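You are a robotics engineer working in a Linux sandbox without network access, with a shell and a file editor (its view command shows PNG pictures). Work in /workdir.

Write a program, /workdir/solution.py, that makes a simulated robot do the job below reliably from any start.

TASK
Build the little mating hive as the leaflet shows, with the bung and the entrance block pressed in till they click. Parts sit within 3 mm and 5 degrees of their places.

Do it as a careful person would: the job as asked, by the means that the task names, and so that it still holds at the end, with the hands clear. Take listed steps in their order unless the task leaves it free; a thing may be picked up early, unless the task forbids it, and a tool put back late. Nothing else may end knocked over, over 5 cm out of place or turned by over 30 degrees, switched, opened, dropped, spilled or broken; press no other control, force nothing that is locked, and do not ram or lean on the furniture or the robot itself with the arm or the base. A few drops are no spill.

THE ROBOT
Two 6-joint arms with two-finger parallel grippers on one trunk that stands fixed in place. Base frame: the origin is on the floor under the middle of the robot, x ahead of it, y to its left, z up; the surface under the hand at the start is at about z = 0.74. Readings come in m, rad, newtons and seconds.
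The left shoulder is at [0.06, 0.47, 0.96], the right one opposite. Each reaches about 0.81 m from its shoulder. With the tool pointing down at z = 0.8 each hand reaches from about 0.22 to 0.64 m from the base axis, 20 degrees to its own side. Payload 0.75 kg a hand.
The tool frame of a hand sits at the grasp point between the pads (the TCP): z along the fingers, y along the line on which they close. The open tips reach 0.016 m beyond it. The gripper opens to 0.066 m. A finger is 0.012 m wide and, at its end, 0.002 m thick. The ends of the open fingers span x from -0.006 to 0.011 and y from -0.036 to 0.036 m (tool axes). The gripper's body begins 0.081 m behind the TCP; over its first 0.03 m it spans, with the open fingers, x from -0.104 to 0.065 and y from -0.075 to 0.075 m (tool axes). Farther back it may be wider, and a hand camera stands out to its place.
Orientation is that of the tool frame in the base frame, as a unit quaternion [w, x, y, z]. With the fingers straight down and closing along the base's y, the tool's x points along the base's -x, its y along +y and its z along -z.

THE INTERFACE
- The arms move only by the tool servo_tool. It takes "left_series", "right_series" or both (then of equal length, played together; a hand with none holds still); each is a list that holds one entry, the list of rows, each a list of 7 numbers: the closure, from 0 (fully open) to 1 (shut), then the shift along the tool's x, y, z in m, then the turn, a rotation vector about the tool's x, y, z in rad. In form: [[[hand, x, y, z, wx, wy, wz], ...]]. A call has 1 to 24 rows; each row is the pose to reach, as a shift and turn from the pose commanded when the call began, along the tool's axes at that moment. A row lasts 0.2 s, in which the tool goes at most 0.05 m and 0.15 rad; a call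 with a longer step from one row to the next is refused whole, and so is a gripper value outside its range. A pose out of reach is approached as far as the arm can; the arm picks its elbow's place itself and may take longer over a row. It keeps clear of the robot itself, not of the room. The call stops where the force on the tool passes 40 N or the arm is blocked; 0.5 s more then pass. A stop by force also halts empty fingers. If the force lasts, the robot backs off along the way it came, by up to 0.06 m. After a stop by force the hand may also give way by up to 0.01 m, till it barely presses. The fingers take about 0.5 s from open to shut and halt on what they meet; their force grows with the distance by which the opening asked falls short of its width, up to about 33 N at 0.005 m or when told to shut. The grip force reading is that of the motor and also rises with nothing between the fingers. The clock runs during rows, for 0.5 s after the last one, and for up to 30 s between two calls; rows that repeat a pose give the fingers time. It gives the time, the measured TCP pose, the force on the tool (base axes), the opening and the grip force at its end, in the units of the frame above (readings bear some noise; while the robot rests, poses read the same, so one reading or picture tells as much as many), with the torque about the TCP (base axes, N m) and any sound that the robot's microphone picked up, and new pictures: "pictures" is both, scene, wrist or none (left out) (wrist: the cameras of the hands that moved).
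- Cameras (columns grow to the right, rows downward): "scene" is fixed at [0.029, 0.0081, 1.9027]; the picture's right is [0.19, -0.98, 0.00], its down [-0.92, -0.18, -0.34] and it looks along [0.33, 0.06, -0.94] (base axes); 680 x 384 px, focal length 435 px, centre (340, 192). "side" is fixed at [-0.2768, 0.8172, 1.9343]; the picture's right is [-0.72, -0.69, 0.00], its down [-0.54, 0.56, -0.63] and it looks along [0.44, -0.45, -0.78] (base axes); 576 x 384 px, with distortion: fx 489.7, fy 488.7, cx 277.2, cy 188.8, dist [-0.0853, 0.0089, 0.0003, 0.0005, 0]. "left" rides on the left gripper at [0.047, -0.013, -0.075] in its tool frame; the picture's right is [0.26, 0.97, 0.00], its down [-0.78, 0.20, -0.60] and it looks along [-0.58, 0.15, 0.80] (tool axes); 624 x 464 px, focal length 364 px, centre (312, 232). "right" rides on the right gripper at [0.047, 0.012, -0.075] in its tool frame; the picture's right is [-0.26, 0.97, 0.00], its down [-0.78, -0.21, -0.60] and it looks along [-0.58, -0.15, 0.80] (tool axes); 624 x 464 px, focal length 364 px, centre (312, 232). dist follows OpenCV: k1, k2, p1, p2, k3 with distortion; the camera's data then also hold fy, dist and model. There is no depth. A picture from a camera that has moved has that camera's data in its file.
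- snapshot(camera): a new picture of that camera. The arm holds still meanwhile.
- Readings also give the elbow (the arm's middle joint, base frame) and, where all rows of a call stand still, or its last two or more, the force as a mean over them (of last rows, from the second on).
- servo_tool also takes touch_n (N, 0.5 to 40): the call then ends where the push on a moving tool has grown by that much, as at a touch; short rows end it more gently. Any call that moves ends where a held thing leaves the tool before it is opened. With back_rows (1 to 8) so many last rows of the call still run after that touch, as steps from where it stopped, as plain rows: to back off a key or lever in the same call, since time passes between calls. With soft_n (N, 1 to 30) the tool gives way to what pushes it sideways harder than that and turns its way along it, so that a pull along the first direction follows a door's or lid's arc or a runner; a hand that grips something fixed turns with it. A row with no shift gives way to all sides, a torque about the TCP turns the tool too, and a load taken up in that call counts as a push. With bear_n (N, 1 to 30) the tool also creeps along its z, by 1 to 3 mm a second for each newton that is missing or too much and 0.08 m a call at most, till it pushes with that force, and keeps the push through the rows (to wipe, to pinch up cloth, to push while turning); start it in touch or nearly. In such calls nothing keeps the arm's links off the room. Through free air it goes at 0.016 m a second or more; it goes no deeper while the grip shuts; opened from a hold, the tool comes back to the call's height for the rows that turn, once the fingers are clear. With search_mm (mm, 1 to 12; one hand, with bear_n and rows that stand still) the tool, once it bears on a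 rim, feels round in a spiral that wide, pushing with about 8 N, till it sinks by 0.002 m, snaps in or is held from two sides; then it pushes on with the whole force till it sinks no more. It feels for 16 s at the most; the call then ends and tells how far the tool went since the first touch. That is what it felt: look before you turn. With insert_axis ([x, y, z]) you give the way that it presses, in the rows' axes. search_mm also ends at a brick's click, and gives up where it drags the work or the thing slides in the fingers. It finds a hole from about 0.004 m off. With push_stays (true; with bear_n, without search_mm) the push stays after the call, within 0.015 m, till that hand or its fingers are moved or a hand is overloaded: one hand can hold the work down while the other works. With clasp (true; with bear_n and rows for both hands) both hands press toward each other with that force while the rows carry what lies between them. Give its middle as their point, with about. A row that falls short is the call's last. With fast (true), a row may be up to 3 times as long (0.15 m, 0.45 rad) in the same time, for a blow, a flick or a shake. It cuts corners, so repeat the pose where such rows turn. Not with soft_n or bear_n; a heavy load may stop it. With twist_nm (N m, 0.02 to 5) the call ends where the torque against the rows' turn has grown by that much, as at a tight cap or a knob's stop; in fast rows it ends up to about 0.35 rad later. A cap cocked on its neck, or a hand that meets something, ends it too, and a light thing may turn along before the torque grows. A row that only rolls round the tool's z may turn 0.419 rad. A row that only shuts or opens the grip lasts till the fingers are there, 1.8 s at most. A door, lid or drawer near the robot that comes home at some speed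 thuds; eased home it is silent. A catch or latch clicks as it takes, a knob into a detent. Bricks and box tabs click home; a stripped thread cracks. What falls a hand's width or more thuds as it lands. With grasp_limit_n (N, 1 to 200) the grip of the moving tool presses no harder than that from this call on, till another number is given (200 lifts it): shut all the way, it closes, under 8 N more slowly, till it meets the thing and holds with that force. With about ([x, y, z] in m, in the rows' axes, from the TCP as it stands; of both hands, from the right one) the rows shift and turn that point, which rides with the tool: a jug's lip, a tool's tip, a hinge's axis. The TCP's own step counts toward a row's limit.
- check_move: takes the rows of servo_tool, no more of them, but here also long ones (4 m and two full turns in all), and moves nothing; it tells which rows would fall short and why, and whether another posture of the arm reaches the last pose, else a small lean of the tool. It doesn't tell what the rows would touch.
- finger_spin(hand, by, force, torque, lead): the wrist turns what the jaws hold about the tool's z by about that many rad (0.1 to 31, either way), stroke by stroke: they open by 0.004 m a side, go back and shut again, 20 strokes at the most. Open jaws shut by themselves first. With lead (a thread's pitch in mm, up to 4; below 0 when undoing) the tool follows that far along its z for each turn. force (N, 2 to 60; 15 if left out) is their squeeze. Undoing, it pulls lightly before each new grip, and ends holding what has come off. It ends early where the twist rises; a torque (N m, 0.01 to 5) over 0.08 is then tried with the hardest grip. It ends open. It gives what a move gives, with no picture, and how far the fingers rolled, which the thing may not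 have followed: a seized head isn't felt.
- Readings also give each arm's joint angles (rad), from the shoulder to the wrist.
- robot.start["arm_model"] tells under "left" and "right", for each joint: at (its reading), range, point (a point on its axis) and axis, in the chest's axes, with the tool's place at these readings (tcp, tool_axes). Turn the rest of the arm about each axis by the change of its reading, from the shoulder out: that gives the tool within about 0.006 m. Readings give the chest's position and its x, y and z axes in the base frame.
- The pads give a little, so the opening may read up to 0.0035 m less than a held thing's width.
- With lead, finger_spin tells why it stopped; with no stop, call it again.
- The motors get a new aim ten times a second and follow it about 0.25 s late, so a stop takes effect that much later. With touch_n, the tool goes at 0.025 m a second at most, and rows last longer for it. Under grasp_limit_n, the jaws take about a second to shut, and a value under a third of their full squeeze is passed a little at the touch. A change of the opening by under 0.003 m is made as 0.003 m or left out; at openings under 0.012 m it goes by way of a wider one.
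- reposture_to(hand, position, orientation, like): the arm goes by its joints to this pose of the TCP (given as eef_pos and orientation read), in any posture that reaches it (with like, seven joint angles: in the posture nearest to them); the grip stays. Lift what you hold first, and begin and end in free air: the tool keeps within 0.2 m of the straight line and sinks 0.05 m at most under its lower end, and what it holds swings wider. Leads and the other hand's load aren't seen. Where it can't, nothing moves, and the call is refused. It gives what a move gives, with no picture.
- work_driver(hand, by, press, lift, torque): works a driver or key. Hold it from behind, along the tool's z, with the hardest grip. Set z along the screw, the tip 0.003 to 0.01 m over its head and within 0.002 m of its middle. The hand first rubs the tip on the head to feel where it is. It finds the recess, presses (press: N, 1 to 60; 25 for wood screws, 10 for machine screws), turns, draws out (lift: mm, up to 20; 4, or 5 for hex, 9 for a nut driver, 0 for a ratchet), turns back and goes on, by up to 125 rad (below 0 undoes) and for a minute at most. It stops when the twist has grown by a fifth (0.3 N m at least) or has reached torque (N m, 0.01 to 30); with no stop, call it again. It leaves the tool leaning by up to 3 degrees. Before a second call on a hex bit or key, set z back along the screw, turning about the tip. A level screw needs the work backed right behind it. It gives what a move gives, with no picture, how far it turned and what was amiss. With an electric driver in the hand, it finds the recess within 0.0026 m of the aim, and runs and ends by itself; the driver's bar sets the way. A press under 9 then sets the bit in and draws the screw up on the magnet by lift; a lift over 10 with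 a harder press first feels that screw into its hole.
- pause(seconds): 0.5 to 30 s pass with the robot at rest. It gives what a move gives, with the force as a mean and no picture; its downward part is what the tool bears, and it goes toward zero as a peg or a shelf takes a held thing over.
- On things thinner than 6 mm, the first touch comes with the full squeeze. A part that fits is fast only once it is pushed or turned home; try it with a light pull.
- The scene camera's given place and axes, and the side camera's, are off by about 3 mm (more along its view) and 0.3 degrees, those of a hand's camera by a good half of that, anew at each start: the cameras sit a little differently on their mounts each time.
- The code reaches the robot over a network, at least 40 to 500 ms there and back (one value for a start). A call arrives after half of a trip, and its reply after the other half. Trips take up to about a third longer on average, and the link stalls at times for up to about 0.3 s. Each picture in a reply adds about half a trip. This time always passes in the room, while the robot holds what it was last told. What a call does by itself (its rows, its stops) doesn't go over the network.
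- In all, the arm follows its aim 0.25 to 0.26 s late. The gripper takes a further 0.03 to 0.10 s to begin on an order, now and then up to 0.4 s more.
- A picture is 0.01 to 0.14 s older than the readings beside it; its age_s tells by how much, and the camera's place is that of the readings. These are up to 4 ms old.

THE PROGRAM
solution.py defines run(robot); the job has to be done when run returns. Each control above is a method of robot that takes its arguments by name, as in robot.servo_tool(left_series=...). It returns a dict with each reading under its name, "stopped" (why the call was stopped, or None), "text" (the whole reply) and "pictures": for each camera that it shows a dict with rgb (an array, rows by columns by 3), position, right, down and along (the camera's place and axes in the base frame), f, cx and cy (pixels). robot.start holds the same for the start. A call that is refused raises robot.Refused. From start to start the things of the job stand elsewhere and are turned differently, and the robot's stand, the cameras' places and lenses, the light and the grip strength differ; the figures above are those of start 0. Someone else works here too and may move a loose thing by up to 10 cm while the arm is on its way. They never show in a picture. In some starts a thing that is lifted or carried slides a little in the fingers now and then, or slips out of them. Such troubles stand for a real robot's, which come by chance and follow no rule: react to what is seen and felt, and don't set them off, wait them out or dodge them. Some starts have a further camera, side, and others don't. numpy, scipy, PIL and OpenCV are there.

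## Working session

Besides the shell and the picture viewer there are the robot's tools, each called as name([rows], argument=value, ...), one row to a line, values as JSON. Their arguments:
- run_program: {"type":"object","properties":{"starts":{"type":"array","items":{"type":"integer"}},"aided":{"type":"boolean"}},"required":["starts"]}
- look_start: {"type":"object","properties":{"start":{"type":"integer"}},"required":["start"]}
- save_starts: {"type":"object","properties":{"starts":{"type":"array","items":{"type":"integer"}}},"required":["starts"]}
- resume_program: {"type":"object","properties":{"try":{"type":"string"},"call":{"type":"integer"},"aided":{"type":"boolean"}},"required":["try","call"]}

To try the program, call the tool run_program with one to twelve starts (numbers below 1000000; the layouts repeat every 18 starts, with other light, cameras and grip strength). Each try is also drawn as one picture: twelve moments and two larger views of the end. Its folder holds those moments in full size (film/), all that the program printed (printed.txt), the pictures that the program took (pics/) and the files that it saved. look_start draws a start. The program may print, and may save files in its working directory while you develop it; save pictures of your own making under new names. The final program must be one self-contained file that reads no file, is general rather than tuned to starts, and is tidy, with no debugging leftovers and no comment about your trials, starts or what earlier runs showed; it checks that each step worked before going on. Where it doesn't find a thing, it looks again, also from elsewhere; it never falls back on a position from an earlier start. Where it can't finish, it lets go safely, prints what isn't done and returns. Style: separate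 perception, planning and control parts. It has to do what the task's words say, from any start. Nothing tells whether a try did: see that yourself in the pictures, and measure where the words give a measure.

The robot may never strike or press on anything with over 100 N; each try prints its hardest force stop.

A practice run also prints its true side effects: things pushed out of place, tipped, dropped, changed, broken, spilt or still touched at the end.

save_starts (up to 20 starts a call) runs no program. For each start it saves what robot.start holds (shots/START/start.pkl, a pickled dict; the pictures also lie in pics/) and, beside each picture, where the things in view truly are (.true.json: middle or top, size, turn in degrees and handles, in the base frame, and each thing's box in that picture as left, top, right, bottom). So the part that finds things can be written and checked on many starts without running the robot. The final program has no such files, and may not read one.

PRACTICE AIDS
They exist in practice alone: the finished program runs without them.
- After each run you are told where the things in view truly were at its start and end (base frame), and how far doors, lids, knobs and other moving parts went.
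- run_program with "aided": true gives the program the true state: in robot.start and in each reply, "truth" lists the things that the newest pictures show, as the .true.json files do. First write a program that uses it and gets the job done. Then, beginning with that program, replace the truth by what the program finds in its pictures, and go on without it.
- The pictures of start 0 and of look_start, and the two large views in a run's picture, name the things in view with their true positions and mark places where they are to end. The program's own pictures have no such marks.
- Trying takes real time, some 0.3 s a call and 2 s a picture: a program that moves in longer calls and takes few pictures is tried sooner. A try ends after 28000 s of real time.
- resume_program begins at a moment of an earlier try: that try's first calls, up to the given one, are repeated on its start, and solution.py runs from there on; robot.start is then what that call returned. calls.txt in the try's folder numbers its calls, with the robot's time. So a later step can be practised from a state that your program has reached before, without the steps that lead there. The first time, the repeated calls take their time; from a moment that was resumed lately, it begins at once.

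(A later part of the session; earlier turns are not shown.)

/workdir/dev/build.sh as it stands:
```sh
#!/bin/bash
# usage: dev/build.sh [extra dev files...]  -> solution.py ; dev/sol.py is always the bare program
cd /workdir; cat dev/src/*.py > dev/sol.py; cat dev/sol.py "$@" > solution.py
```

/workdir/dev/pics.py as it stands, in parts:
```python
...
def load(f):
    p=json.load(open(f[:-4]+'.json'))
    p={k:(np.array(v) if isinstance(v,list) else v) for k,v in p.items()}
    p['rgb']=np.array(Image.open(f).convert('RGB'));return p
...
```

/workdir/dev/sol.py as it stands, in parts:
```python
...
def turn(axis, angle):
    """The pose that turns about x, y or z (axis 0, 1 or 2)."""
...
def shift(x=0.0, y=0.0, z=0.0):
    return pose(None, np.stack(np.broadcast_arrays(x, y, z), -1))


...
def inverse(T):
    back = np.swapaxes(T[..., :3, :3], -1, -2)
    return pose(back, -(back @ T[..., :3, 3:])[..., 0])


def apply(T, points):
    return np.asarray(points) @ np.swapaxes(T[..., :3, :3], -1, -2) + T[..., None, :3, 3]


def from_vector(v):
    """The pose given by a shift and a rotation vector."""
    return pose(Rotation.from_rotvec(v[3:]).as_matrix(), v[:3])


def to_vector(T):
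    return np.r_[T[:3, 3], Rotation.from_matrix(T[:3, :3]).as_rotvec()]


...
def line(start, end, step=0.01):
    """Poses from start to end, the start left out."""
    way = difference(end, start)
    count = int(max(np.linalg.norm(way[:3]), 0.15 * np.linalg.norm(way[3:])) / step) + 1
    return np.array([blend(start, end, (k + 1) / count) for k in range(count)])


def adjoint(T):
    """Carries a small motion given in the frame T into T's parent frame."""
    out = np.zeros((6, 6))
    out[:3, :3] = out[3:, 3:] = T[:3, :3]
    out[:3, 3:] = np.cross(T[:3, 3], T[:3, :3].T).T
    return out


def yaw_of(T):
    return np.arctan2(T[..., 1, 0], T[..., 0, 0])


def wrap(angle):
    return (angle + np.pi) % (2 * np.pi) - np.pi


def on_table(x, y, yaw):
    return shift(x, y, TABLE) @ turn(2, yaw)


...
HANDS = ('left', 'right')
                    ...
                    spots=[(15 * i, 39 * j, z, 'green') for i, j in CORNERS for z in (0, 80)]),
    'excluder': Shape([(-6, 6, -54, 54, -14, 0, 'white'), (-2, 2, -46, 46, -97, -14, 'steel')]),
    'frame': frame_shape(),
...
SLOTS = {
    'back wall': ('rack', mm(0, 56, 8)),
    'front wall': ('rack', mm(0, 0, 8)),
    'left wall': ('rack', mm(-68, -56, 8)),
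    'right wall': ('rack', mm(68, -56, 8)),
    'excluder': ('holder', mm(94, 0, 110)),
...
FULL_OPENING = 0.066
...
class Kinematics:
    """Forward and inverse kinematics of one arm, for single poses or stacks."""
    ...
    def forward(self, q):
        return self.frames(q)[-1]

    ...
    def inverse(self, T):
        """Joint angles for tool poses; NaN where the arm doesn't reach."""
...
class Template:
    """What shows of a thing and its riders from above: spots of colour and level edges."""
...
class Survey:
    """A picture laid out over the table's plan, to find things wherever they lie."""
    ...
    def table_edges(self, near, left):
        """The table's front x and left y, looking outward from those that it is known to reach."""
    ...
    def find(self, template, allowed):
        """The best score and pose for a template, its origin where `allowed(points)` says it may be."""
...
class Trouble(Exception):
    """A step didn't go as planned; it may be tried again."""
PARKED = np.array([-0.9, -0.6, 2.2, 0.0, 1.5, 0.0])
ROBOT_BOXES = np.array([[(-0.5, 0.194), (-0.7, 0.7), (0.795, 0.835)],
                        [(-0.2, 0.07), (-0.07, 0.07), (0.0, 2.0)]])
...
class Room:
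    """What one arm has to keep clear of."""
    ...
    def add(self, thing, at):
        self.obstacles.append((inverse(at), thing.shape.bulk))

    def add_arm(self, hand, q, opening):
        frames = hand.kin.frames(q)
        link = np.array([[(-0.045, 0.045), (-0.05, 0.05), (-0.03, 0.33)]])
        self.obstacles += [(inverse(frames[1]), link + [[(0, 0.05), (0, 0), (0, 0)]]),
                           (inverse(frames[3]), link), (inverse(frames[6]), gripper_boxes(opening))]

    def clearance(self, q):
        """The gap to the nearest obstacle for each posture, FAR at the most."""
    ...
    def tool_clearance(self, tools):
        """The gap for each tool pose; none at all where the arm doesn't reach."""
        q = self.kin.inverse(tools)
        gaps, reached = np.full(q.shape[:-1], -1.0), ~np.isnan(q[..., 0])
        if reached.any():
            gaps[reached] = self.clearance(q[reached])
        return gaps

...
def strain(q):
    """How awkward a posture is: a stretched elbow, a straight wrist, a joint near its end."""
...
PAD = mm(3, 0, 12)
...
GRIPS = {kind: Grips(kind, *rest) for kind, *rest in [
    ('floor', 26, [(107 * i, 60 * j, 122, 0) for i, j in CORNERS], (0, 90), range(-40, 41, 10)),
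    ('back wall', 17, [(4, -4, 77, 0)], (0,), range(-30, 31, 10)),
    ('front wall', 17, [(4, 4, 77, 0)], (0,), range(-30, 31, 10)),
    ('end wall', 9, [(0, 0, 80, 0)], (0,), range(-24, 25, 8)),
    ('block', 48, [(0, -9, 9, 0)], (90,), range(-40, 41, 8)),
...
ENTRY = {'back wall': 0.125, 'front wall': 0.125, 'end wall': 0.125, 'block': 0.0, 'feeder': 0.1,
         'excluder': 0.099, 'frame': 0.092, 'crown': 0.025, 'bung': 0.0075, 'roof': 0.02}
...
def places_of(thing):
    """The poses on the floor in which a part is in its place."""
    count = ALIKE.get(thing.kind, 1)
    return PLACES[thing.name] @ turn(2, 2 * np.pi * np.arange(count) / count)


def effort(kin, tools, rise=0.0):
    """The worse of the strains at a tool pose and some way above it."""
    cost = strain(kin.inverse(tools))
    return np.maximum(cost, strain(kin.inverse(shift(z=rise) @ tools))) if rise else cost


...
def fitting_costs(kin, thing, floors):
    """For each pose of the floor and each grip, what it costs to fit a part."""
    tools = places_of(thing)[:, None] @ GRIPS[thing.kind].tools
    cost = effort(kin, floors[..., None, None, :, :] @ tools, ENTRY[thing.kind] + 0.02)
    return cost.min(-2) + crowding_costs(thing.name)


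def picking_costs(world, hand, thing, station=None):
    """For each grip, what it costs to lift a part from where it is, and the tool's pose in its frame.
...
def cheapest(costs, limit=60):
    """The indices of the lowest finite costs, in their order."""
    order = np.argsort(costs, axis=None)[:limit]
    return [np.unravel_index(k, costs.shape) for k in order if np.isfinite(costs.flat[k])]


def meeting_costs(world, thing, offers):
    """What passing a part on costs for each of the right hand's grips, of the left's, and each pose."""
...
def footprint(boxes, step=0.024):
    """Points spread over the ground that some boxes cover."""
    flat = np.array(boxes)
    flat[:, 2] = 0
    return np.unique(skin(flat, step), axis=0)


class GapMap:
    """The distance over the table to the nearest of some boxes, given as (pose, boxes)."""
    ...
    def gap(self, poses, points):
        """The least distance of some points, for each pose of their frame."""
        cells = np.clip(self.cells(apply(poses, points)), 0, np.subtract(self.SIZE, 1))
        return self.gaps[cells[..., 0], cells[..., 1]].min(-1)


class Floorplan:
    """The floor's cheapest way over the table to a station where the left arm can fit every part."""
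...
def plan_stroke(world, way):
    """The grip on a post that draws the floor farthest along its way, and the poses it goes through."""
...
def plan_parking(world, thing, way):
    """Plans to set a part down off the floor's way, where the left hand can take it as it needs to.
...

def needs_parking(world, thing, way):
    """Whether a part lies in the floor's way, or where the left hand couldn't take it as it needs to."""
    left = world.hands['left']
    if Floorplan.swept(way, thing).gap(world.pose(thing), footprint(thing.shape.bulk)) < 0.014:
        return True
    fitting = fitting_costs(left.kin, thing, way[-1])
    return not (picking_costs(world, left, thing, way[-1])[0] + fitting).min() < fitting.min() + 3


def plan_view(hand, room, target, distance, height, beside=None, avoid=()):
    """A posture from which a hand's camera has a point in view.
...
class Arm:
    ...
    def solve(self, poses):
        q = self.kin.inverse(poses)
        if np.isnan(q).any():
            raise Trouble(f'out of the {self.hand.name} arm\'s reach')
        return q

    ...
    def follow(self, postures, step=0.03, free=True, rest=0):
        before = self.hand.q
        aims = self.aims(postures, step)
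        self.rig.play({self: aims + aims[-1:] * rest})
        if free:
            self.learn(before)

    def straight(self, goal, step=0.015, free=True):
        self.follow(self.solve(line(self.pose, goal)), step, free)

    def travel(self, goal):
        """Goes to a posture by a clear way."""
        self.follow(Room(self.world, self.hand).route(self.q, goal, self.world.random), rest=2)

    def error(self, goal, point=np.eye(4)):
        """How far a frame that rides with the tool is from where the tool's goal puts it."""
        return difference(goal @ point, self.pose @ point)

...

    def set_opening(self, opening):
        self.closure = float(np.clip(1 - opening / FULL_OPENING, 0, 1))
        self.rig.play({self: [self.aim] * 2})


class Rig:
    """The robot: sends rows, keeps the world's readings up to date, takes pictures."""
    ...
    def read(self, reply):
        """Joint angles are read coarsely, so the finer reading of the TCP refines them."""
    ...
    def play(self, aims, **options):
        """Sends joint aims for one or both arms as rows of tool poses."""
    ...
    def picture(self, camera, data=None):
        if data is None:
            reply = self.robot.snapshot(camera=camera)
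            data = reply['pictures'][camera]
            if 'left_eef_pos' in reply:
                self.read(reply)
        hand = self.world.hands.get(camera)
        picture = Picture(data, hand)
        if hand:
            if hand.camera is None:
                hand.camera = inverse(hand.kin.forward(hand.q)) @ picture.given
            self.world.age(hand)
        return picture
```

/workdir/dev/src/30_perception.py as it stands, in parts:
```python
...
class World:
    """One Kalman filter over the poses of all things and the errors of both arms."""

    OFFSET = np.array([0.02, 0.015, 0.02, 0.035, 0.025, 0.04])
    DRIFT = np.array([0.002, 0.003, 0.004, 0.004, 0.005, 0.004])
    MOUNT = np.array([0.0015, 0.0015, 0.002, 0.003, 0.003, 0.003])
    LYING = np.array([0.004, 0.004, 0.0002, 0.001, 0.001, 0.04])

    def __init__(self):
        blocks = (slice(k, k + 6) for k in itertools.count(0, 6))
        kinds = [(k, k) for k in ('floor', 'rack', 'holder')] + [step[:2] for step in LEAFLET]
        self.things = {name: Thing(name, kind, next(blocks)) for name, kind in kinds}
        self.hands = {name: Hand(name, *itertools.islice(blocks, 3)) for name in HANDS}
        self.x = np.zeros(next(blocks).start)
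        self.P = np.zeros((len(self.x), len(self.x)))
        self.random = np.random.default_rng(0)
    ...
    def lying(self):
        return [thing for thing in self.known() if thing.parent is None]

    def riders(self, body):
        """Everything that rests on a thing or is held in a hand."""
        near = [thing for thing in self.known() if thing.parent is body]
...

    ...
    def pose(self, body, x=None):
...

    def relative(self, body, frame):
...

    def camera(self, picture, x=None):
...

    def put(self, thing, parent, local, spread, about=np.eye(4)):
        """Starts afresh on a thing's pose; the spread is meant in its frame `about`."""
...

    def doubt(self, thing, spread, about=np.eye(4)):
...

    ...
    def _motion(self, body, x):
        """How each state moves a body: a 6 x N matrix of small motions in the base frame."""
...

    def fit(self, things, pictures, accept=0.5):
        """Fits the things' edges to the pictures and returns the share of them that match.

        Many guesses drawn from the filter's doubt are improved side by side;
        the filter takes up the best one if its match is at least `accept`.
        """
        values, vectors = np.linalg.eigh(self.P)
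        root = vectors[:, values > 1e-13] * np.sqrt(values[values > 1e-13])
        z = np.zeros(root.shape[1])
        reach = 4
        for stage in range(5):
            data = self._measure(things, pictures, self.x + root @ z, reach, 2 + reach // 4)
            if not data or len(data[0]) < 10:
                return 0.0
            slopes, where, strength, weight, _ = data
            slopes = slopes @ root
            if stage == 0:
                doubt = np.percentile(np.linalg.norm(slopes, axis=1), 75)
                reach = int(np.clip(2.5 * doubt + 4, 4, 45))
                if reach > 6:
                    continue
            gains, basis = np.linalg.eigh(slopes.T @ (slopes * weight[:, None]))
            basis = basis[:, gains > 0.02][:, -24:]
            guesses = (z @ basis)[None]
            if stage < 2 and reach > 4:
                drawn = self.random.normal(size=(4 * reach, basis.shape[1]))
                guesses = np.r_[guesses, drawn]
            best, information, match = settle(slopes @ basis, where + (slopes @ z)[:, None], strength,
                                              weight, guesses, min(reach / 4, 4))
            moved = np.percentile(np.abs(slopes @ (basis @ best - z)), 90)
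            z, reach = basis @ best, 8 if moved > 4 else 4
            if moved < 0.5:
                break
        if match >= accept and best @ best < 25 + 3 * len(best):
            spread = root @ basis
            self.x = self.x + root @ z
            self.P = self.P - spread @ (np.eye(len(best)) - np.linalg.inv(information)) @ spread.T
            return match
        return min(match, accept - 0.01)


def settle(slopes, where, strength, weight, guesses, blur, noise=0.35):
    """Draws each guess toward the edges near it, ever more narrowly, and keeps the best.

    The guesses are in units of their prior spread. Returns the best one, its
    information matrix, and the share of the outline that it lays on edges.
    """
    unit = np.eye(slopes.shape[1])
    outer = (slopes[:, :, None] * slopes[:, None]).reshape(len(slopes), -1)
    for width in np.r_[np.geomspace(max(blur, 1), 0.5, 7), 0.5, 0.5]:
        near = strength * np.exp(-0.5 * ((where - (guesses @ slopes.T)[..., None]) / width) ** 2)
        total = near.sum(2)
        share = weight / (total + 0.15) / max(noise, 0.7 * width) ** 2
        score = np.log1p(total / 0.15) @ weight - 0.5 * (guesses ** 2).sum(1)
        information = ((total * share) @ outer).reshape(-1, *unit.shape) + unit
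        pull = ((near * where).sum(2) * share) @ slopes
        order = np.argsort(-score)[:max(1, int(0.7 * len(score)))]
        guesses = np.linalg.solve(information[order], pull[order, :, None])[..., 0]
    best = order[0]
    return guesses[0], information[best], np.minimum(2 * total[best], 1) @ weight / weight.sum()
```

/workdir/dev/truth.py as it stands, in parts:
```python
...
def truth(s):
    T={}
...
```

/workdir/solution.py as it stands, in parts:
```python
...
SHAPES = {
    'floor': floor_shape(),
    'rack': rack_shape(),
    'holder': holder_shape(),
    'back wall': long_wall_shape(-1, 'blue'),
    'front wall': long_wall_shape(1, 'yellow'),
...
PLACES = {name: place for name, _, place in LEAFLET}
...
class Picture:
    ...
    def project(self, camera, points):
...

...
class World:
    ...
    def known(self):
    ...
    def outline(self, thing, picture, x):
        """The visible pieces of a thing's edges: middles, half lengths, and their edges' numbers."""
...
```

```bash
cd /workdir
cd dev && python - <<'E'
p='src/30_perception.py';s=open(p).read()
s=s.replace('''    def fit(self, things, pictures, accept=0.5):
        """Fits the things' edges to the pictures and returns the share of them that match.

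        Many guesses drawn from the filter's doubt are improved side by side;
        the filter takes up the best one if its match is at least `accept`.
        """
''','''    def fit(self, things, pictures):
        """Fits the things' edges to the pictures and returns the share of them that match, or 0.

        Many guesses drawn from the filter's doubt are improved side by side; the filter
        takes up the best one if it matches well, and if the first thing alone does too.
        """
        self.report = 'unseen'
''')
s=s.replace("            slopes, where, strength, weight, _ = data\n","            slopes, where, strength, weight, number = data\n")
s=s.replace("best, information, match = settle(","best, information, hits = settle(")
a=s.index("        if match >= accept and");b=s.index("def settle")
s=s[:a]+'''        first = weight * (number == 0)
        match = min(hits @ weight / weight.sum(), hits @ first / (first.sum() + 0.5) + 0.05)
        self.report = f'{match:.2f} chi {best @ best:.0f}/{len(best)} ' + ' '.join(
            f'{(hits * weight)[number == k].sum() / weight[number == k].sum():.2f}x{(number == k).sum()}' for k in np.unique(number))
        if match < self.ACCEPT or best @ best > 25 + 3 * len(best):
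            return 0.0
        spread = root @ basis
        self.x = self.x + root @ z
        self.P = self.P - spread @ (np.eye(len(best)) - np.linalg.inv(information)) @ spread.T
        return match

    def search(self, things, pictures, parent, guesses, spread, about=np.eye(4)):
        """Tries the first of the things at several poses and keeps the best fit, if there is one."""
        thing = things[0]
        start = best = 0.0, self.x, self.P, thing.parent, thing.local
        for local in guesses:
            self.x, self.P = start[1].copy(), start[2].copy()
            self.put(thing, parent, local, spread, about)
            match = self.fit(things, pictures)
            if match > best[0]:
                best = match, self.x, self.P, parent, local
            if match > 0.88:
                break
        match, self.x, self.P, thing.parent, thing.local = best
        return match

    def spread(self, body, frame, point=np.eye(4)):
        """How unsure the pose of a frame on one body is against another, in that frame's axes."""
        motion = adjoint(inverse(self.pose(body) @ point)) @ (self._motion(body, self.x) - self._motion(frame, self.x))
        return np.sqrt(np.abs(np.diag(motion @ self.P @ motion.T)))


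'''+s[b:]
s=s.replace("np.minimum(2 * total[best], 1) @ weight / weight.sum()","np.minimum(2 * total[best], 1)").replace("and the share of the outline that it lays on edges","and how well it lays each piece of outline on an edge")
s=s.replace("    LYING = np.array([0.004, 0.004, 0.0002, 0.001, 0.001, 0.04])\n","    ACCEPT = 0.7\n")
open(p,'w').write(s)

p='src/50_control.py';s=open(p).read()
s=s.replace('''            reply = self.robot.snapshot(camera=camera)
            data = reply['pictures'][camera]
            if 'left_eef_pos' in reply:
                self.read(reply)
''','''            data = self.robot.snapshot(camera=camera)['pictures'][camera]
''')
s=s.replace('''    def set_opening(self, opening):
        self.closure = float(np.clip(1 - opening / FULL_OPENING, 0, 1))
        self.rig.play({self: [self.aim] * 2})
''','''    def lift(self, way, least=0.0, step=0.015):
        """Moves straight by a vector, or as far along it as the arm goes with ease."""
        q = self.kin.inverse(line(self.pose, shift(*way) @ self.pose, 0.005))
        count = np.argmin(np.r_[strain(q) < max(strain(self.q), 1) + 1.5, False])
        if count < len(q) * least / np.linalg.norm(way):
            raise Trouble(f'the {self.hand.name} hand cannot draw back')
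        if count:
            self.follow(q[:count], step)

    def relax(self):
        """Takes the push off: aims at where the arm is."""
        self.side = np.zeros(6)
        self.rig.play({self: [self.hand.q + self.lag[:, 0]]})

    def prepare(self, opening):
        """Sets the fingers' opening for the next move."""
        self.closure = float(np.clip(1 - opening / FULL_OPENING, 0, 1))

    def grip(self, opening, **options):
        self.prepare(opening)
        self.rig.play({self: [self.aim] * 2}, **options)
''')
open(p,'w').write(s)
E
sed -i 's/w\.LYING/LYING/g' plan_test.py
cat > src/60_job.py <<'E'
# ============================================================ the job

# How far a pose may be off: along x, y, z in metres and about them in radians.
LYING = np.array([0.005, 0.005, 0.0002, 0.001, 0.001, 0.04])
NUDGED = np.array([0.0006, 0.0006, 0, 0, 0, 0.004])
SLOTTED = np.array([0.001, 0.001, 0.0002, 0.008, 0.008, 0.005])
GRIPPED = np.array([0.0012, 0.0004, 0.0015, 0.015, 0.025, 0.015])
SEATED = np.array([0.0007, 0.0007, 0.0004, 0.006, 0.006, 0.008])


class Lookout:
    """Finds things: over the whole table with the scene camera, and closely with the hands' cameras."""

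    ORDER = ('roof', 'rack', 'holder', 'floor', 'crown', 'feeder', 'block', 'bung')

    def __init__(self, rig):
        self.rig, self.world = rig, rig.world

    def park(self):
        for arm in self.rig.arms.values():
            if np.abs(arm.q - PARKED).max() > 0.2:
                arm.travel(PARKED)

    def overview(self):
        self.park()
        picture = self.rig.picture('scene')
        return Survey(picture, picture.given)

    def detect(self, survey, thing, around=None):
        """Searches a picture for a thing that stands on the table, clear of the others."""
        others = GapMap([(self.world.pose(other), other.shape.bounds[None])
                         for other in self.world.lying() if other is not thing])

        def allowed(points):
            near = around is None or np.linalg.norm(points - around[:3, 3], axis=-1) < 0.14
            return near & (others.gap(np.eye(4), points[..., None, :]) > 0.008)

        return survey.find(Template(self.world, thing), allowed)

    def first_survey(self):
        world = self.world
        world.keep_out = [np.array([(0.2, 1), (-1, 1), (0, 0.9)])]
        survey = self.overview()
        for name in self.ORDER:
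            thing = world[name]
            world.put(thing, None, np.eye(4), LYING)
            for part, (stand, slot) in SLOTS.items():
                if stand == name:
                    world.put(world[part], thing, slot, SLOTTED)
            score, thing.local = self.detect(survey, thing)
        points = np.concatenate([apply(world.pose(thing), thing.shape.skin) for thing in world.lying()])
        world.front_edge, world.left_edge = survey.table_edges(points[:, 0].min(), points[:, 1].max())
        x, y = world.pose(world['floor'])[:2, 3]
        world.keep_out = [np.array([(x + 0.175, 1.2), (y - 0.22, y + 0.22), (0, 1.1)])]

    def group(self, thing):
        """A thing first, then all that stands together with it."""
        base = thing
        while isinstance(base.parent, Thing):
            base = base.parent
        return [thing] + [other for other in [base] + self.world.riders(base) if other is not thing]

    def confirm(self, thing, pictures):
        """Whether the pictures show a thing that stands about where it is thought to."""
        world, group = self.world, self.group(thing)
        if world.fit(group, pictures):
            return True
        base = next(other for other in group if other.parent is None)
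        group = [base] + [other for other in group if other is not base]
        turns = [0, np.pi] if base.name == 'block' else [0]
        if world.search(group, pictures, None, world.pose(base) @ turn(2, np.array(turns)), 1.5 * LYING):
            return True
        score, at = self.detect(Survey(pictures[0], world.camera(pictures[0])), base, world.pose(base))
        return score > 0.3 and bool(world.search(group, pictures, None, [at], LYING))

    def view(self, arm, target, distance=0.22, height=1.0, room=None, avoid=()):
        """Takes a hand to where its camera sees a point."""
        room = room or Room(self.world, arm.hand)
        arm.travel(plan_view(arm.hand, room, target, distance, height, arm.q, avoid))

    def locate(self, arm, thing):
        """Looks at a thing with a hand's camera, from several places if need be."""
        tried = []
        for _ in range(3):
            target = apply(self.world.pose(thing), thing.shape.bounds.mean(1)[None])[0]
            arm.prepare(FULL_OPENING)
            self.view(arm, target, 0.2 + 0.3 * np.ptp(thing.shape.bounds[0]), avoid=tried)
            if self.confirm(thing, [self.rig.picture(arm.hand.name)]):
                return
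            tried.append(arm.q)
        raise Trouble(f'the {thing.name} is not where it was')


class Handling:
    """Takes parts up, passes them on and sets them down."""

    def __init__(self, rig, lookout):
        self.rig, self.world, self.lookout = rig, rig.world, lookout

    def reach(self, arm, thing, tool, opening, look):
        """Brings the open fingers round a thing, checking on it from just above."""
        back = shift(z=-0.045)
        arm.prepare(opening)
        arm.travel(arm.solve(self.world.pose(thing) @ tool @ back))
        for _ in range(3):
            look()
            off = arm.error(self.world.pose(thing) @ tool @ back)
            if np.linalg.norm(off[:3]) < 0.005:
                break
            arm.straight(self.world.pose(thing) @ tool @ back)
        goal = self.world.pose(thing) @ tool
        arm.straight(goal @ shift(z=-0.03), 0.01)
        arm.settle(goal @ shift(z=-0.03), 0.0015, tries=2)
        arm.straight(goal, 0.01)
        arm.settle(goal, 0.0015, tries=2)

    def close_on(self, arm, thing, grip, limit=200):
        """Shuts the fingers and takes the thing to be held in the given grip."""
        world, width = self.world, GRIPS[thing.kind].width
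        arm.grip(0, grasp_limit_n=limit)
        if not width - 0.0045 < arm.hand.opening < width + (0.003 if limit == 200 else 0.012):
            raise Trouble(f'the fingers have missed the {thing.name}')
        off = to_vector(inverse(grip @ PAD) @ world.relative(arm.hand, thing) @ PAD) * [1, 0, 1, 0, 1, 0]
        pad = grip @ PAD @ from_vector(off)
        world.put(thing, arm.hand, PAD @ inverse(pad), GRIPPED * (1 if limit == 200 else 2), pad)

    def loosen(self, thing, share):
        """Allows for a held part having moved in the fingers."""
        self.world.doubt(thing, GRIPPED * share, self.world.relative(thing.parent, thing) @ PAD)

    def check_held(self, thing, pictures):
        """Finds how a part sits in the fingers now."""
        world, hand = self.world, thing.parent
        if hand.opening < GRIPS[thing.kind].width - 0.0045:
            raise Trouble(f'the {thing.name} has slipped from the fingers')
        if world.fit([thing], pictures):
            return
        held = world.relative(thing, hand)
        guesses = [PAD @ turn(1, swing) @ inverse(PAD) @ held for swing in (0, -0.15, 0.15, -0.35, 0.35)]
        if not world.search([thing], pictures, hand, guesses, GRIPPED * [3, 1, 3, 1.5, 3, 1.5], inverse(held) @ PAD):
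            raise Trouble(f'the {thing.name} is not seen in the fingers')

    def pick(self, arm, thing, number, tool):
        world, grips = self.world, GRIPS[thing.kind]

        def look():
            if not self.lookout.confirm(thing, [self.rig.picture(arm.hand.name)]):
                raise Trouble(f'the {thing.name} is not under the hand')

        self.reach(arm, thing, tool, grips.opening, look)
        rise = 0.03 if thing.parent is None else 0.11
        tipped = not np.allclose(tool, grips.tools[number])
        self.close_on(arm, thing, grips.tools[number], 10 if tipped else 200)
        arm.lift([0, 0, 0.024], 0.015, 0.008)
        if tipped:
            arm.grip(0, grasp_limit_n=200)
        arm.lift(world.pose(thing)[:3, 2] * (rise - 0.024))
        self.check_held(thing, [self.rig.picture(arm.hand.name)])

    def let_go(self, arm, thing, parent, spread, gap=0.012):
        """Opens the fingers, leaves the thing to its new support, and draws back."""
        world = self.world
        local = world.relative(thing, parent)
        arm.relax()
        arm.grip(GRIPS[thing.kind].width + gap)
        if parent is None:
            local = on_table(*local[:2, 3], yaw_of(local))
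        world.put(thing, parent, local, spread)
        arm.lift(-0.05 * arm.pose[:3, 2], 0.03)

    def set_down(self, arm, thing, at):
        def tool(rise):
            return shift(z=rise) @ at @ self.world.relative(arm.hand, thing)

        arm.travel(arm.solve(tool(0.035)))
        self.check_held(thing, [self.rig.picture(arm.hand.name)])
        arm.straight(tool(0.008), 0.01)
        arm.straight(tool(-0.003), 0.005, free=False)
        self.let_go(arm, thing, None, 0.5 * LYING)

    def pass_on(self, thing, number):
        """The right hand, holding a part in the grip of this number, gives it to the left."""
        world, grips = self.world, GRIPS[thing.kind]
        left, right = self.rig.arms.values()
        costs, poses = meeting_costs(world, thing, [number])
        held = world.relative(right.hand, thing)
        for _, k, i in cheapest(costs):
            if Room(world, right.hand, other_arm=False).tool_clearance(poses[i] @ held) > 0.025:
                break
        else:
            raise Trouble(f'no place to pass the {thing.name} on')
        self.make_way(left, right, right.solve(poses[i] @ held))
        right.travel(right.solve(poses[i] @ held))
        self.loosen(thing, 0.5)
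        self.reach(left, thing, grips.tools[k], grips.opening,
                   lambda: self.check_held(thing, [self.rig.picture(name) for name in HANDS]))
        self.close_on(left, thing, grips.tools[k])
        right.grip(grips.opening + 0.01)
        right.lift(-0.06 * right.pose[:3, 2], 0.03)

    def make_way(self, arm, mover, posture):
        """Draws an arm back if the other one needs its place."""
        room = Room(self.world, arm.hand)
        room.add_arm(mover.hand, posture, mover.hand.opening)
        for thing in self.world.riders(mover.hand):
            room.add(thing, mover.kin.forward(posture) @ self.world.relative(thing, mover.hand))
        if room.clearance(arm.q)[0] < 0.04:
            arm.travel(READY)


class Job:
    def __init__(self, robot):
        self.world = World()
        self.rig = Rig(robot, self.world)
        self.left, self.right = self.rig.arms.values()
        self.lookout = Lookout(self.rig)
        self.handling = Handling(self.rig, self.lookout)
        self.floor = self.world['floor']

    def activate(self, arm):
        """Gets the other arm out of the way of one that is to work on the table."""
        other = self.right if arm is self.left else self.left
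        if other.pose[1, 3] * other.kin.sign > -0.35:
            other.travel(READY)

    def park_part(self, thing, way):
        world = self.world
        arm = self.rig.arms[plan_parking(world, thing, way)[0].name]
        self.activate(arm)
        self.lookout.locate(arm, thing)
        hand, number, tool, at = plan_parking(world, thing, way)
        if hand is arm.hand:
            self.handling.pick(arm, thing, number, tool)
            self.handling.set_down(arm, thing, at)

    def drag(self, way):
        world, arm, floor = self.world, self.left, self.floor
        tool, poses = plan_stroke(world, way)

        def look():
            if not self.lookout.confirm(floor, [self.rig.picture('left')]):
                raise Trouble('the floor is not under the hand')

        self.handling.reach(arm, floor, tool, GRIPS['floor'].opening, look)
        arm.grip(0)
        start = world.pose(floor)
        held = world.relative(floor, arm.hand)
        corners = np.r_[start[None], poses] @ inverse(held)
        arm.follow(arm.solve(np.concatenate([line(a, b) for a, b in zip(corners, corners[1:])])), 0.008, False, 3)
        at = arm.pose @ held
        arm.relax()
        arm.grip(FULL_OPENING)
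        arm.lift([0, 0, 0.05], 0.025)
        post = shift(*(tool @ PAD)[:2, 3])
        lag = np.sign(wrap(yaw_of(start) - yaw_of(at))) * np.radians([4, 12, -4, 20, 28, -12])
        at = on_table(*at[:2, 3], yaw_of(at))
        world.put(floor, None, at, LYING)
        self.lookout.view(arm, at[:3, 3] + [0, 0, 0.06], 0.28)
        pictures = [self.rig.picture('left')]
        if not world.search([floor], pictures, None, at @ post @ turn(2, lag) @ inverse(post), LYING, post):
            if not self.lookout.confirm(floor, pictures):
                raise Trouble('the floor is lost from sight')

    def bring_floor(self):
        world = self.world
        plan = Floorplan(world)
        self.lookout.locate(self.left, self.floor)
        for _ in range(16):
            way, gain = plan.plan()
            if gain < 0.45:
                way = world.pose(self.floor)[None]
            in_way = [world[name] for name in plan.movable if gain >= 0.45 and needs_parking(world, world[name], way)]
            if in_way:
                self.park_part(in_way[0], way)
            elif gain >= 0.45:
                self.activate(self.left)
                self.drag(way)
            else:
                return

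    def fetch(self, thing):
        """Gets a part into the left hand, held as its place asks."""
        world, handling, grips = self.world, self.handling, GRIPS[thing.kind]
        if thing.kind in ('excluder', 'frame', 'roof'):
            self.lookout.locate(self.right, thing)
            picking, tools = picking_costs(world, self.right.hand, thing)
            costs = picking + meeting_costs(world, thing, slice(None))[0].min((1, 2)) + 0.3 * grips.costs
            handling.pick(self.right, thing, costs.argmin(), tools[costs.argmin()])
            handling.pass_on(thing, costs.argmin())
            return
        for _ in range(3):
            station = world.pose(self.floor)
            if thing.parent is None and needs_parking(world, thing, station[None], 0.0):
                self.park_part(thing, station[None])
        self.lookout.locate(self.left, thing)
        picking, tools = picking_costs(world, self.left.hand, thing)
        costs = picking + fitting_costs(self.left.kin, thing, world.pose(self.floor))
        handling.pick(self.left, thing, costs.argmin(), tools[costs.argmin()])

    def build(self, name):
        self.fetch(self.world[name])
        Fitting(self, self.world[name]).lower_in()


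class Fitting:
    """Fits the part that the left hand holds, while the right hand's camera watches."""

    def __init__(self, job, thing):
        self.job, self.world, self.rig, self.thing = job, job.world, job.rig, thing
        self.arm, self.floor, self.entry = job.left, job.floor, ENTRY[thing.kind]
        places = places_of(thing)
        tools = self.world.pose(self.floor) @ places @ self.world.relative(self.arm.hand, thing)
        self.place = places[effort(self.arm.kin, tools, self.entry + 0.02).argmin()]
        self.foot = shift(z=thing.shape.bounds[2, 0])

    def tool(self, rise):
        """The tool's pose that has the part this far above its place."""
        return (self.world.pose(self.floor) @ shift(z=rise) @ self.place
                @ self.world.relative(self.arm.hand, self.thing))

    def offset(self):
        """The part's foot against its place: shifts and turns in the part's axes."""
        return to_vector(inverse(self.place @ self.foot) @ self.world.relative(self.thing, self.floor) @ self.foot)

    def post_watch(self):
        right = self.job.right
        room = Room(self.world, right.hand)
        for rise in (0, self.entry + 0.03):
            room.add_arm(self.arm.hand, self.arm.solve(self.tool(rise)), FULL_OPENING)
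            room.add(self.thing, self.world.pose(self.floor) @ shift(z=rise) @ self.place)
        target = (self.world.pose(self.floor) @ shift(z=self.entry) @ self.place @ self.foot)[:3, 3]
        right.prepare(FULL_OPENING)
        self.job.lookout.view(right, target, 0.24, 0.7, room)

    def look(self):
        pictures = [self.rig.picture(name) for name in HANDS]
        if not self.job.lookout.confirm(self.floor, pictures):
            raise Trouble('the hive is not where it was')
        self.job.handling.check_held(self.thing, pictures)

    def lower_in(self):
        arm, world, entry = self.arm, self.world, self.entry
        self.post_watch()
        arm.travel(arm.solve(self.tool(entry + 0.03)))
        self.job.handling.loosen(self.thing, 0.5)
        self.look()
        for attempt in range(8):
            arm.straight(self.tool(entry + 0.008), 0.008)
            self.look()
            point = world.relative(self.thing, arm.hand) @ self.foot
            for rise in (0.006, 0.0045, 0.003):
                arm.settle(self.tool(entry + rise), 0.0004, point, 2)
            arm.straight(self.tool(entry - 0.008), 0.003, free=False)
            self.job.handling.loosen(self.thing, 0.7)
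            world.doubt(self.floor, NUDGED)
            self.look()
            off = self.offset()
            if off[2] + np.abs(off[4:2:-1]) @ self.thing.shape.bounds[:2, 1] < entry - 0.002:
                break
        else:
            raise Trouble(f'the {self.thing.name} does not go in')
        arm.straight(self.tool(-0.004), 0.008, free=False)
        self.job.handling.let_go(arm, self.thing, self.floor, SEATED, 0.007)
        world.put(self.thing, self.floor, self.place, SEATED)
        world.doubt(self.floor, 3 * NUDGED)
        if not self.job.lookout.confirm(self.thing, [self.rig.picture(name) for name in HANDS]):
            raise Trouble(f'the {self.thing.name} is not in its place')


E
python - <<'E'
p='src/45_plans.py';s=open(p).read()
s=s.replace("def needs_parking(world, thing, way):","def needs_parking(world, thing, way, margin=0.014):").replace("footprint(thing.shape.bulk)) < 0.014:","footprint(thing.shape.bulk)) < margin:");open(p,'w').write(s)
p='src/40_planning.py';s=open(p).read()
s=s.replace("ROBOT_BOXES =","READY = np.array([0.1, -0.75, 2.1, 0.0, 1.6, 0.0])\nROBOT_BOXES =",1);open(p,'w').write(s)
E
./build.sh; python -c "
from sol import *
print(Kinematics('left').forward(READY).round(3), Kinematics('left').forward(PARKED).round(3))"; head -5 ../runs/010_start0/calls.txt | cut -c1-200
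```

```text
[[-0.977  0.1    0.189  0.229]
 [ 0.098  0.995 -0.019  0.453]
 [-0.19   0.    -0.982  1.09 ]
 [ 0.     0.     0.     1.   ]] [[-0.621 -0.783  0.026  0.177]
 [-0.783  0.622  0.033  0.617]
 [-0.042  0.    -0.999  1.033]
 [ 0.     0.     0.     1.   ]]
1 3.7 s servo_tool
2 7.3 s servo_tool
3 11.1 s servo_tool
4 14.9 s servo_tool
5 15.0 s snapshot
```

```bash
cd /workdir/dev && cat > hooks.py <<'E'
# ---------------------------------------------------------------- dev hooks
import sys, types, pickle, io, base64, traceback, time, zlib
np.set_printoptions(suppress=True, linewidth=200, precision=1)
_m = types.ModuleType('sol'); sys.modules['sol'] = _m
for _k, _v in list(globals().items()):
    if isinstance(_v, type) and _v.__module__ == World.__module__ and _k != 'World': _v.__module__ = 'sol'; setattr(_m, _k, _v)
World.__module__ = 'sol'; _m.World = World
D = types.SimpleNamespace(n=0, t=0, log=open('log.txt', 'w'), rec=[], job=None, truth={}, depth=0, fits=0, draw='fail')
def log(*a): print('%d %.0fs' % (D.n, D.t), ' ' * D.depth, *a, file=D.log, flush=True)
class Spy:
    def __init__(s, robot): s.r = robot; s.start = robot.start; s.Refused = robot.Refused
    def __getattr__(s, name):
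        def call(**k):
            D.n += 1
            r = getattr(s.r, name)(**k); D.t = r.get('time', D.t)
            for t in r.get('truth') or []: D.truth[t['name'] + (str(round(t['centre'][1], 1)) if 'white end' in t['name'] or 'comb frame' in t['name'] else '')] = t
            if name != 'snapshot':
                rec = {a: b for a, b in r.items() if a not in ('pictures', 'truth', 'text')}; rec['n'] = D.n; rec['opts'] = {a: b for a, b in k.items() if 'series' not in a}
                rec['moved'] = [h for h in HANDS if h + '_series' in k]; D.rec.append(rec)
                extra = [l for l in r['text'].split('\n') if not l.startswith(('time', 'left_', 'right_', 'chest', 'truth'))]
                if r['stopped'] or any(w in r['text'] for w in ('click', 'thud', 'sound', 'crack', 'heard')): log('!!', r['stopped'], extra)
            return r
        return call
_play = Rig.play
def play(s, aims, **o):
    try: _play(s, aims, **o)
    finally:
        for h, a in s.arms.items(): D.rec[-1][h + '_aim'] = a.aim.copy(); D.rec[-1][h + '_q'] = a.hand.q.copy(); D.rec[-1][h + '_side'] = a.side.copy(); D.rec[-1][h + '_lag'] = a.lag.copy()
Rig.play = play
def overlay(w, pic, things):
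    im = np.clip(pic.rgb * 1.2, 0, 255).astype('u1'); C = w.camera(pic)
    for t in things:
        m, h, o = w.outline(t, pic, w.x)
        for a, b in zip(pic.project(C, m - h * .6)[0], pic.project(C, m + h * .6)[0]): cv2.line(im, tuple((a * 16).astype(int)), tuple((b * 16).astype(int)), (0, 255, 255), 1, cv2.LINE_AA, 4)
    return im[..., ::-1]
_picture = Rig.picture
def picture(s, camera, data=None):
    p = _picture(s, camera, data); p.n = D.n; return p
Rig.picture = picture
_fit = World.fit
def fit(w, things, pictures):
    m = _fit(w, things, pictures)
    log('fit' if m else 'FAIL', things[0].name, [p.n for p in pictures], w.report)
    for p in pictures:
        if m or getattr(p, 'drawn', 0) == 0:
            p.drawn = 1; cv2.imwrite('o%04d.jpg' % p.n, overlay(w, p, w.known()), [1, 85])
            if not m: open('w%04d.pkl' % p.n, 'wb').write(dumps(w))
    return m
World.fit = fit
def traced(cls, *names):
    for name in names:
        def wrap_(f, name=name):
            def g(s, *a, **k):
                log(name, *[getattr(x, 'name', None) or x.hand.name for x in a if isinstance(x, (Thing, Arm))], *[x for x in a if isinstance(x, str)]); D.depth += 1
                try: return f(s, *a, **k)
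                except Trouble as e: log('TROUBLE in', name, e); raise
                finally: D.depth -= 1
            return g
        if hasattr(cls, name): setattr(cls, name, wrap_(getattr(cls, name)))
traced(Handling, 'pick', 'set_down', 'pass_on', 'let_go'); traced(Job, 'park_part', 'drag', 'build', 'recover'); traced(Lookout, 'locate', 'overview')
_close = Handling.close_on
def close_on(s, arm, thing, grip, *a):
    log('close err', to_vector(inverse(grip @ PAD) @ s.world.relative(arm.hand, thing) @ PAD) * 1e3, 'lean %.0f' % np.degrees(np.arccos(-grip[2, 2])), 'q', (arm.q * 100).round().astype(int))
    try: _close(s, arm, thing, grip, *a)
    finally: log('width %.1f' % (arm.hand.opening * 1e3))
Handling.close_on = close_on
_held = Handling.check_held
def check_held(s, thing, pictures):
    a = s.world.relative(thing, thing.parent); _held(s, thing, pictures); b = s.world.relative(thing, thing.parent)
    log('held moved', to_vector(inverse(PAD) @ b @ inverse(a) @ PAD) * 1e3, 'w %.1f' % (thing.parent.opening * 1e3))
Handling.check_held = check_held
_look = Fitting.look
def look(s, *a, **k):
    r = _look(s, *a, **k); log('offset', s.offset() * 1e3, '+-', (s.world.spread(s.thing, s.floor, s.foot) * 1e3).round(2).tolist()); return r
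Fitting.look = look
class Pk(pickle.Pickler):
    def persistent_id(s, o):
        if isinstance(o, Spy): return 'robot'
        if isinstance(o, Shape): return next(k for k, v in SHAPES.items() if v is o)
def dumps(o): b = io.BytesIO(); Pk(b).dump(o); return zlib.compress(b.getvalue())
def loads(b, robot=None):
    u = pickle.Unpickler(io.BytesIO(zlib.decompress(b))); u.persistent_load = lambda k: robot if k == 'robot' else SHAPES[k]; return u.load()
def checkpoint(tag, *extra):
    open('ck%04d.pkl' % D.n, 'wb').write(dumps((D.n, D.job, tag, extra))); log('CHECKPOINT', tag)
    pickle.dump(D.rec, open('rec.pkl', 'wb'))
RESUME = None
def run(robot):
    spy = Spy(robot); tag, extra = None, ()
    if RESUME: D.n, D.job, tag, extra = loads(base64.b64decode(RESUME), spy); D.job.rig.read(robot.start)
    else: D.job = Job(spy)
    try: script(D.job, tag, *extra)
    except Exception: log(traceback.format_exc()); print(D.n, traceback.format_exc()[-500:]); checkpoint('crash')
    pickle.dump(D.rec, open('rec.pkl', 'wb'))
E
cat > mk.sh <<'E'
#!/bin/bash
# usage: dev/mk.sh script.py [runs/X/ckNNNN.pkl]
cd /workdir; dev/build.sh dev/hooks.py dev/$1
if [ -n "$2" ]; then echo "RESUME = '$(base64 -w0 $2)'" >> solution.py; fi
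python -m py_compile solution.py
E
chmod +x mk.sh; cat > s1.py <<'E'
STOP='block'
def script(job, tag):
    if tag is None:
        job.lookout.first_survey(); checkpoint('survey'); tag='survey'
    if tag=='survey':
        job.bring_floor(); tag='back wall'
    names=list(PLACES)
    for name in names[names.index(tag):]:
        checkpoint(name)
        if name==STOP: break
        job.build(name)
E
./mk.sh s1.py
```

```text
(no output)
```

run_program(starts=[12])

```text
start 12: the program ran to its end; ended at 115 s after 45 calls; force stops 0; side effects: none; picture: runs/011_start12/film.png
truly, at the start (base frame, m): hive floor middle [0.487, 0.097, 0.81], turned -76.0 degrees; blue back wall middle [0.491, 0.47, 0.798], turned -89.0 degrees; white end wall middle [0.382, 0.536, 0.798], turned -89.0 degrees; white end wall middle [0.384, 0.4, 0.798], turned -89.0 degrees; yellow front wall middle [0.443, 0.469, 0.798], turned -89.0 degrees; green feeder middle [0.25, -0.048, 0.788], turned -12.0 degrees; white queen excluder middle [0.255, -0.327, 0.801], turned -91.0 degrees; small comb frame middle [0.259, -0.139, 0.805], turned -91.0 degrees; small comb frame middle [0.258, -0.186, 0.805], turned -91.0 degrees; small comb frame middle [0.257, -0.233, 0.805], turned -91.0 degrees; small comb frame middle [0.256, -0.28, 0.805], turned -91.0 degrees; crown board middle [0.265, 0.419, 0.751], turned -80.0 degrees; red hive roof middle [0.471, -0.211, 0.763], turned -86.0 degrees; red entrance block middle [0.319, 0.246, 0.748], turned -88.0 degrees; feed hole bung middle [0.313, 0.1, 0.751], turned -97.0 degrees; comb holder middle [0.257, -0.233, 0.788], turned -91.0 degrees
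truly, at the end (base frame, m): hive floor middle [0.487, 0.097, 0.81], turned -76.0 degrees; blue back wall middle [0.491, 0.47, 0.798], turned -89.0 degrees; white end wall middle [0.382, 0.536, 0.798], turned -89.0 degrees; white end wall middle [0.384, 0.4, 0.798], turned -89.0 degrees; yellow front wall middle [0.443, 0.469, 0.798], turned -89.0 degrees; green feeder middle [0.216, 0.019, 0.788], turned 4.0 degrees; white queen excluder middle [0.255, -0.327, 0.801], turned -91.0 degrees; small comb frame middle [0.259, -0.139, 0.805], turned -91.0 degrees; small comb frame middle [0.258, -0.186, 0.805], turned -91.0 degrees; small comb frame middle [0.257, -0.233, 0.805], turned -91.0 degrees; small comb frame middle [0.256, -0.28, 0.805], turned -91.0 degrees; crown board middle [0.265, 0.419, 0.751], turned -80.0 degrees; red hive roof middle [0.471, -0.211, 0.763], turned -86.0 degrees; red entrance block middle [0.599, 0.393, 0.748], turned 180.0 degrees; feed hole bung middle [0.313, 0.1, 0.751], turned -97.0 degrees; comb holder middle [0.257, -0.233, 0.788], turned -91.0 degrees
45 ^^^^^^^^^^^^^^^^^^^^^^^^^^^^^^^^^^^^^^^^^^^^^^^^^^^^^^^^^^^^^^
  File "solution.py", line 1305, in follow
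    self.rig.play({self: aims + aims[-1:] * rest})
    ~~~~~~~~~~~~~^^^^^^^^^^^^^^^^^^^^^^^^^^^^^^^^^
  File "solution.py", line 1801, in play
    try: _play(s, aims, **o)
         ~~~~~^^^^^^^^^^^^^^
  File "solution.py", line 1393, in play
    raise Stopped(reply['stopped'])
sol.Stopped: stopped in row 5 (left hand): the held thing left the tool; the commanded pose is now the measured one
```

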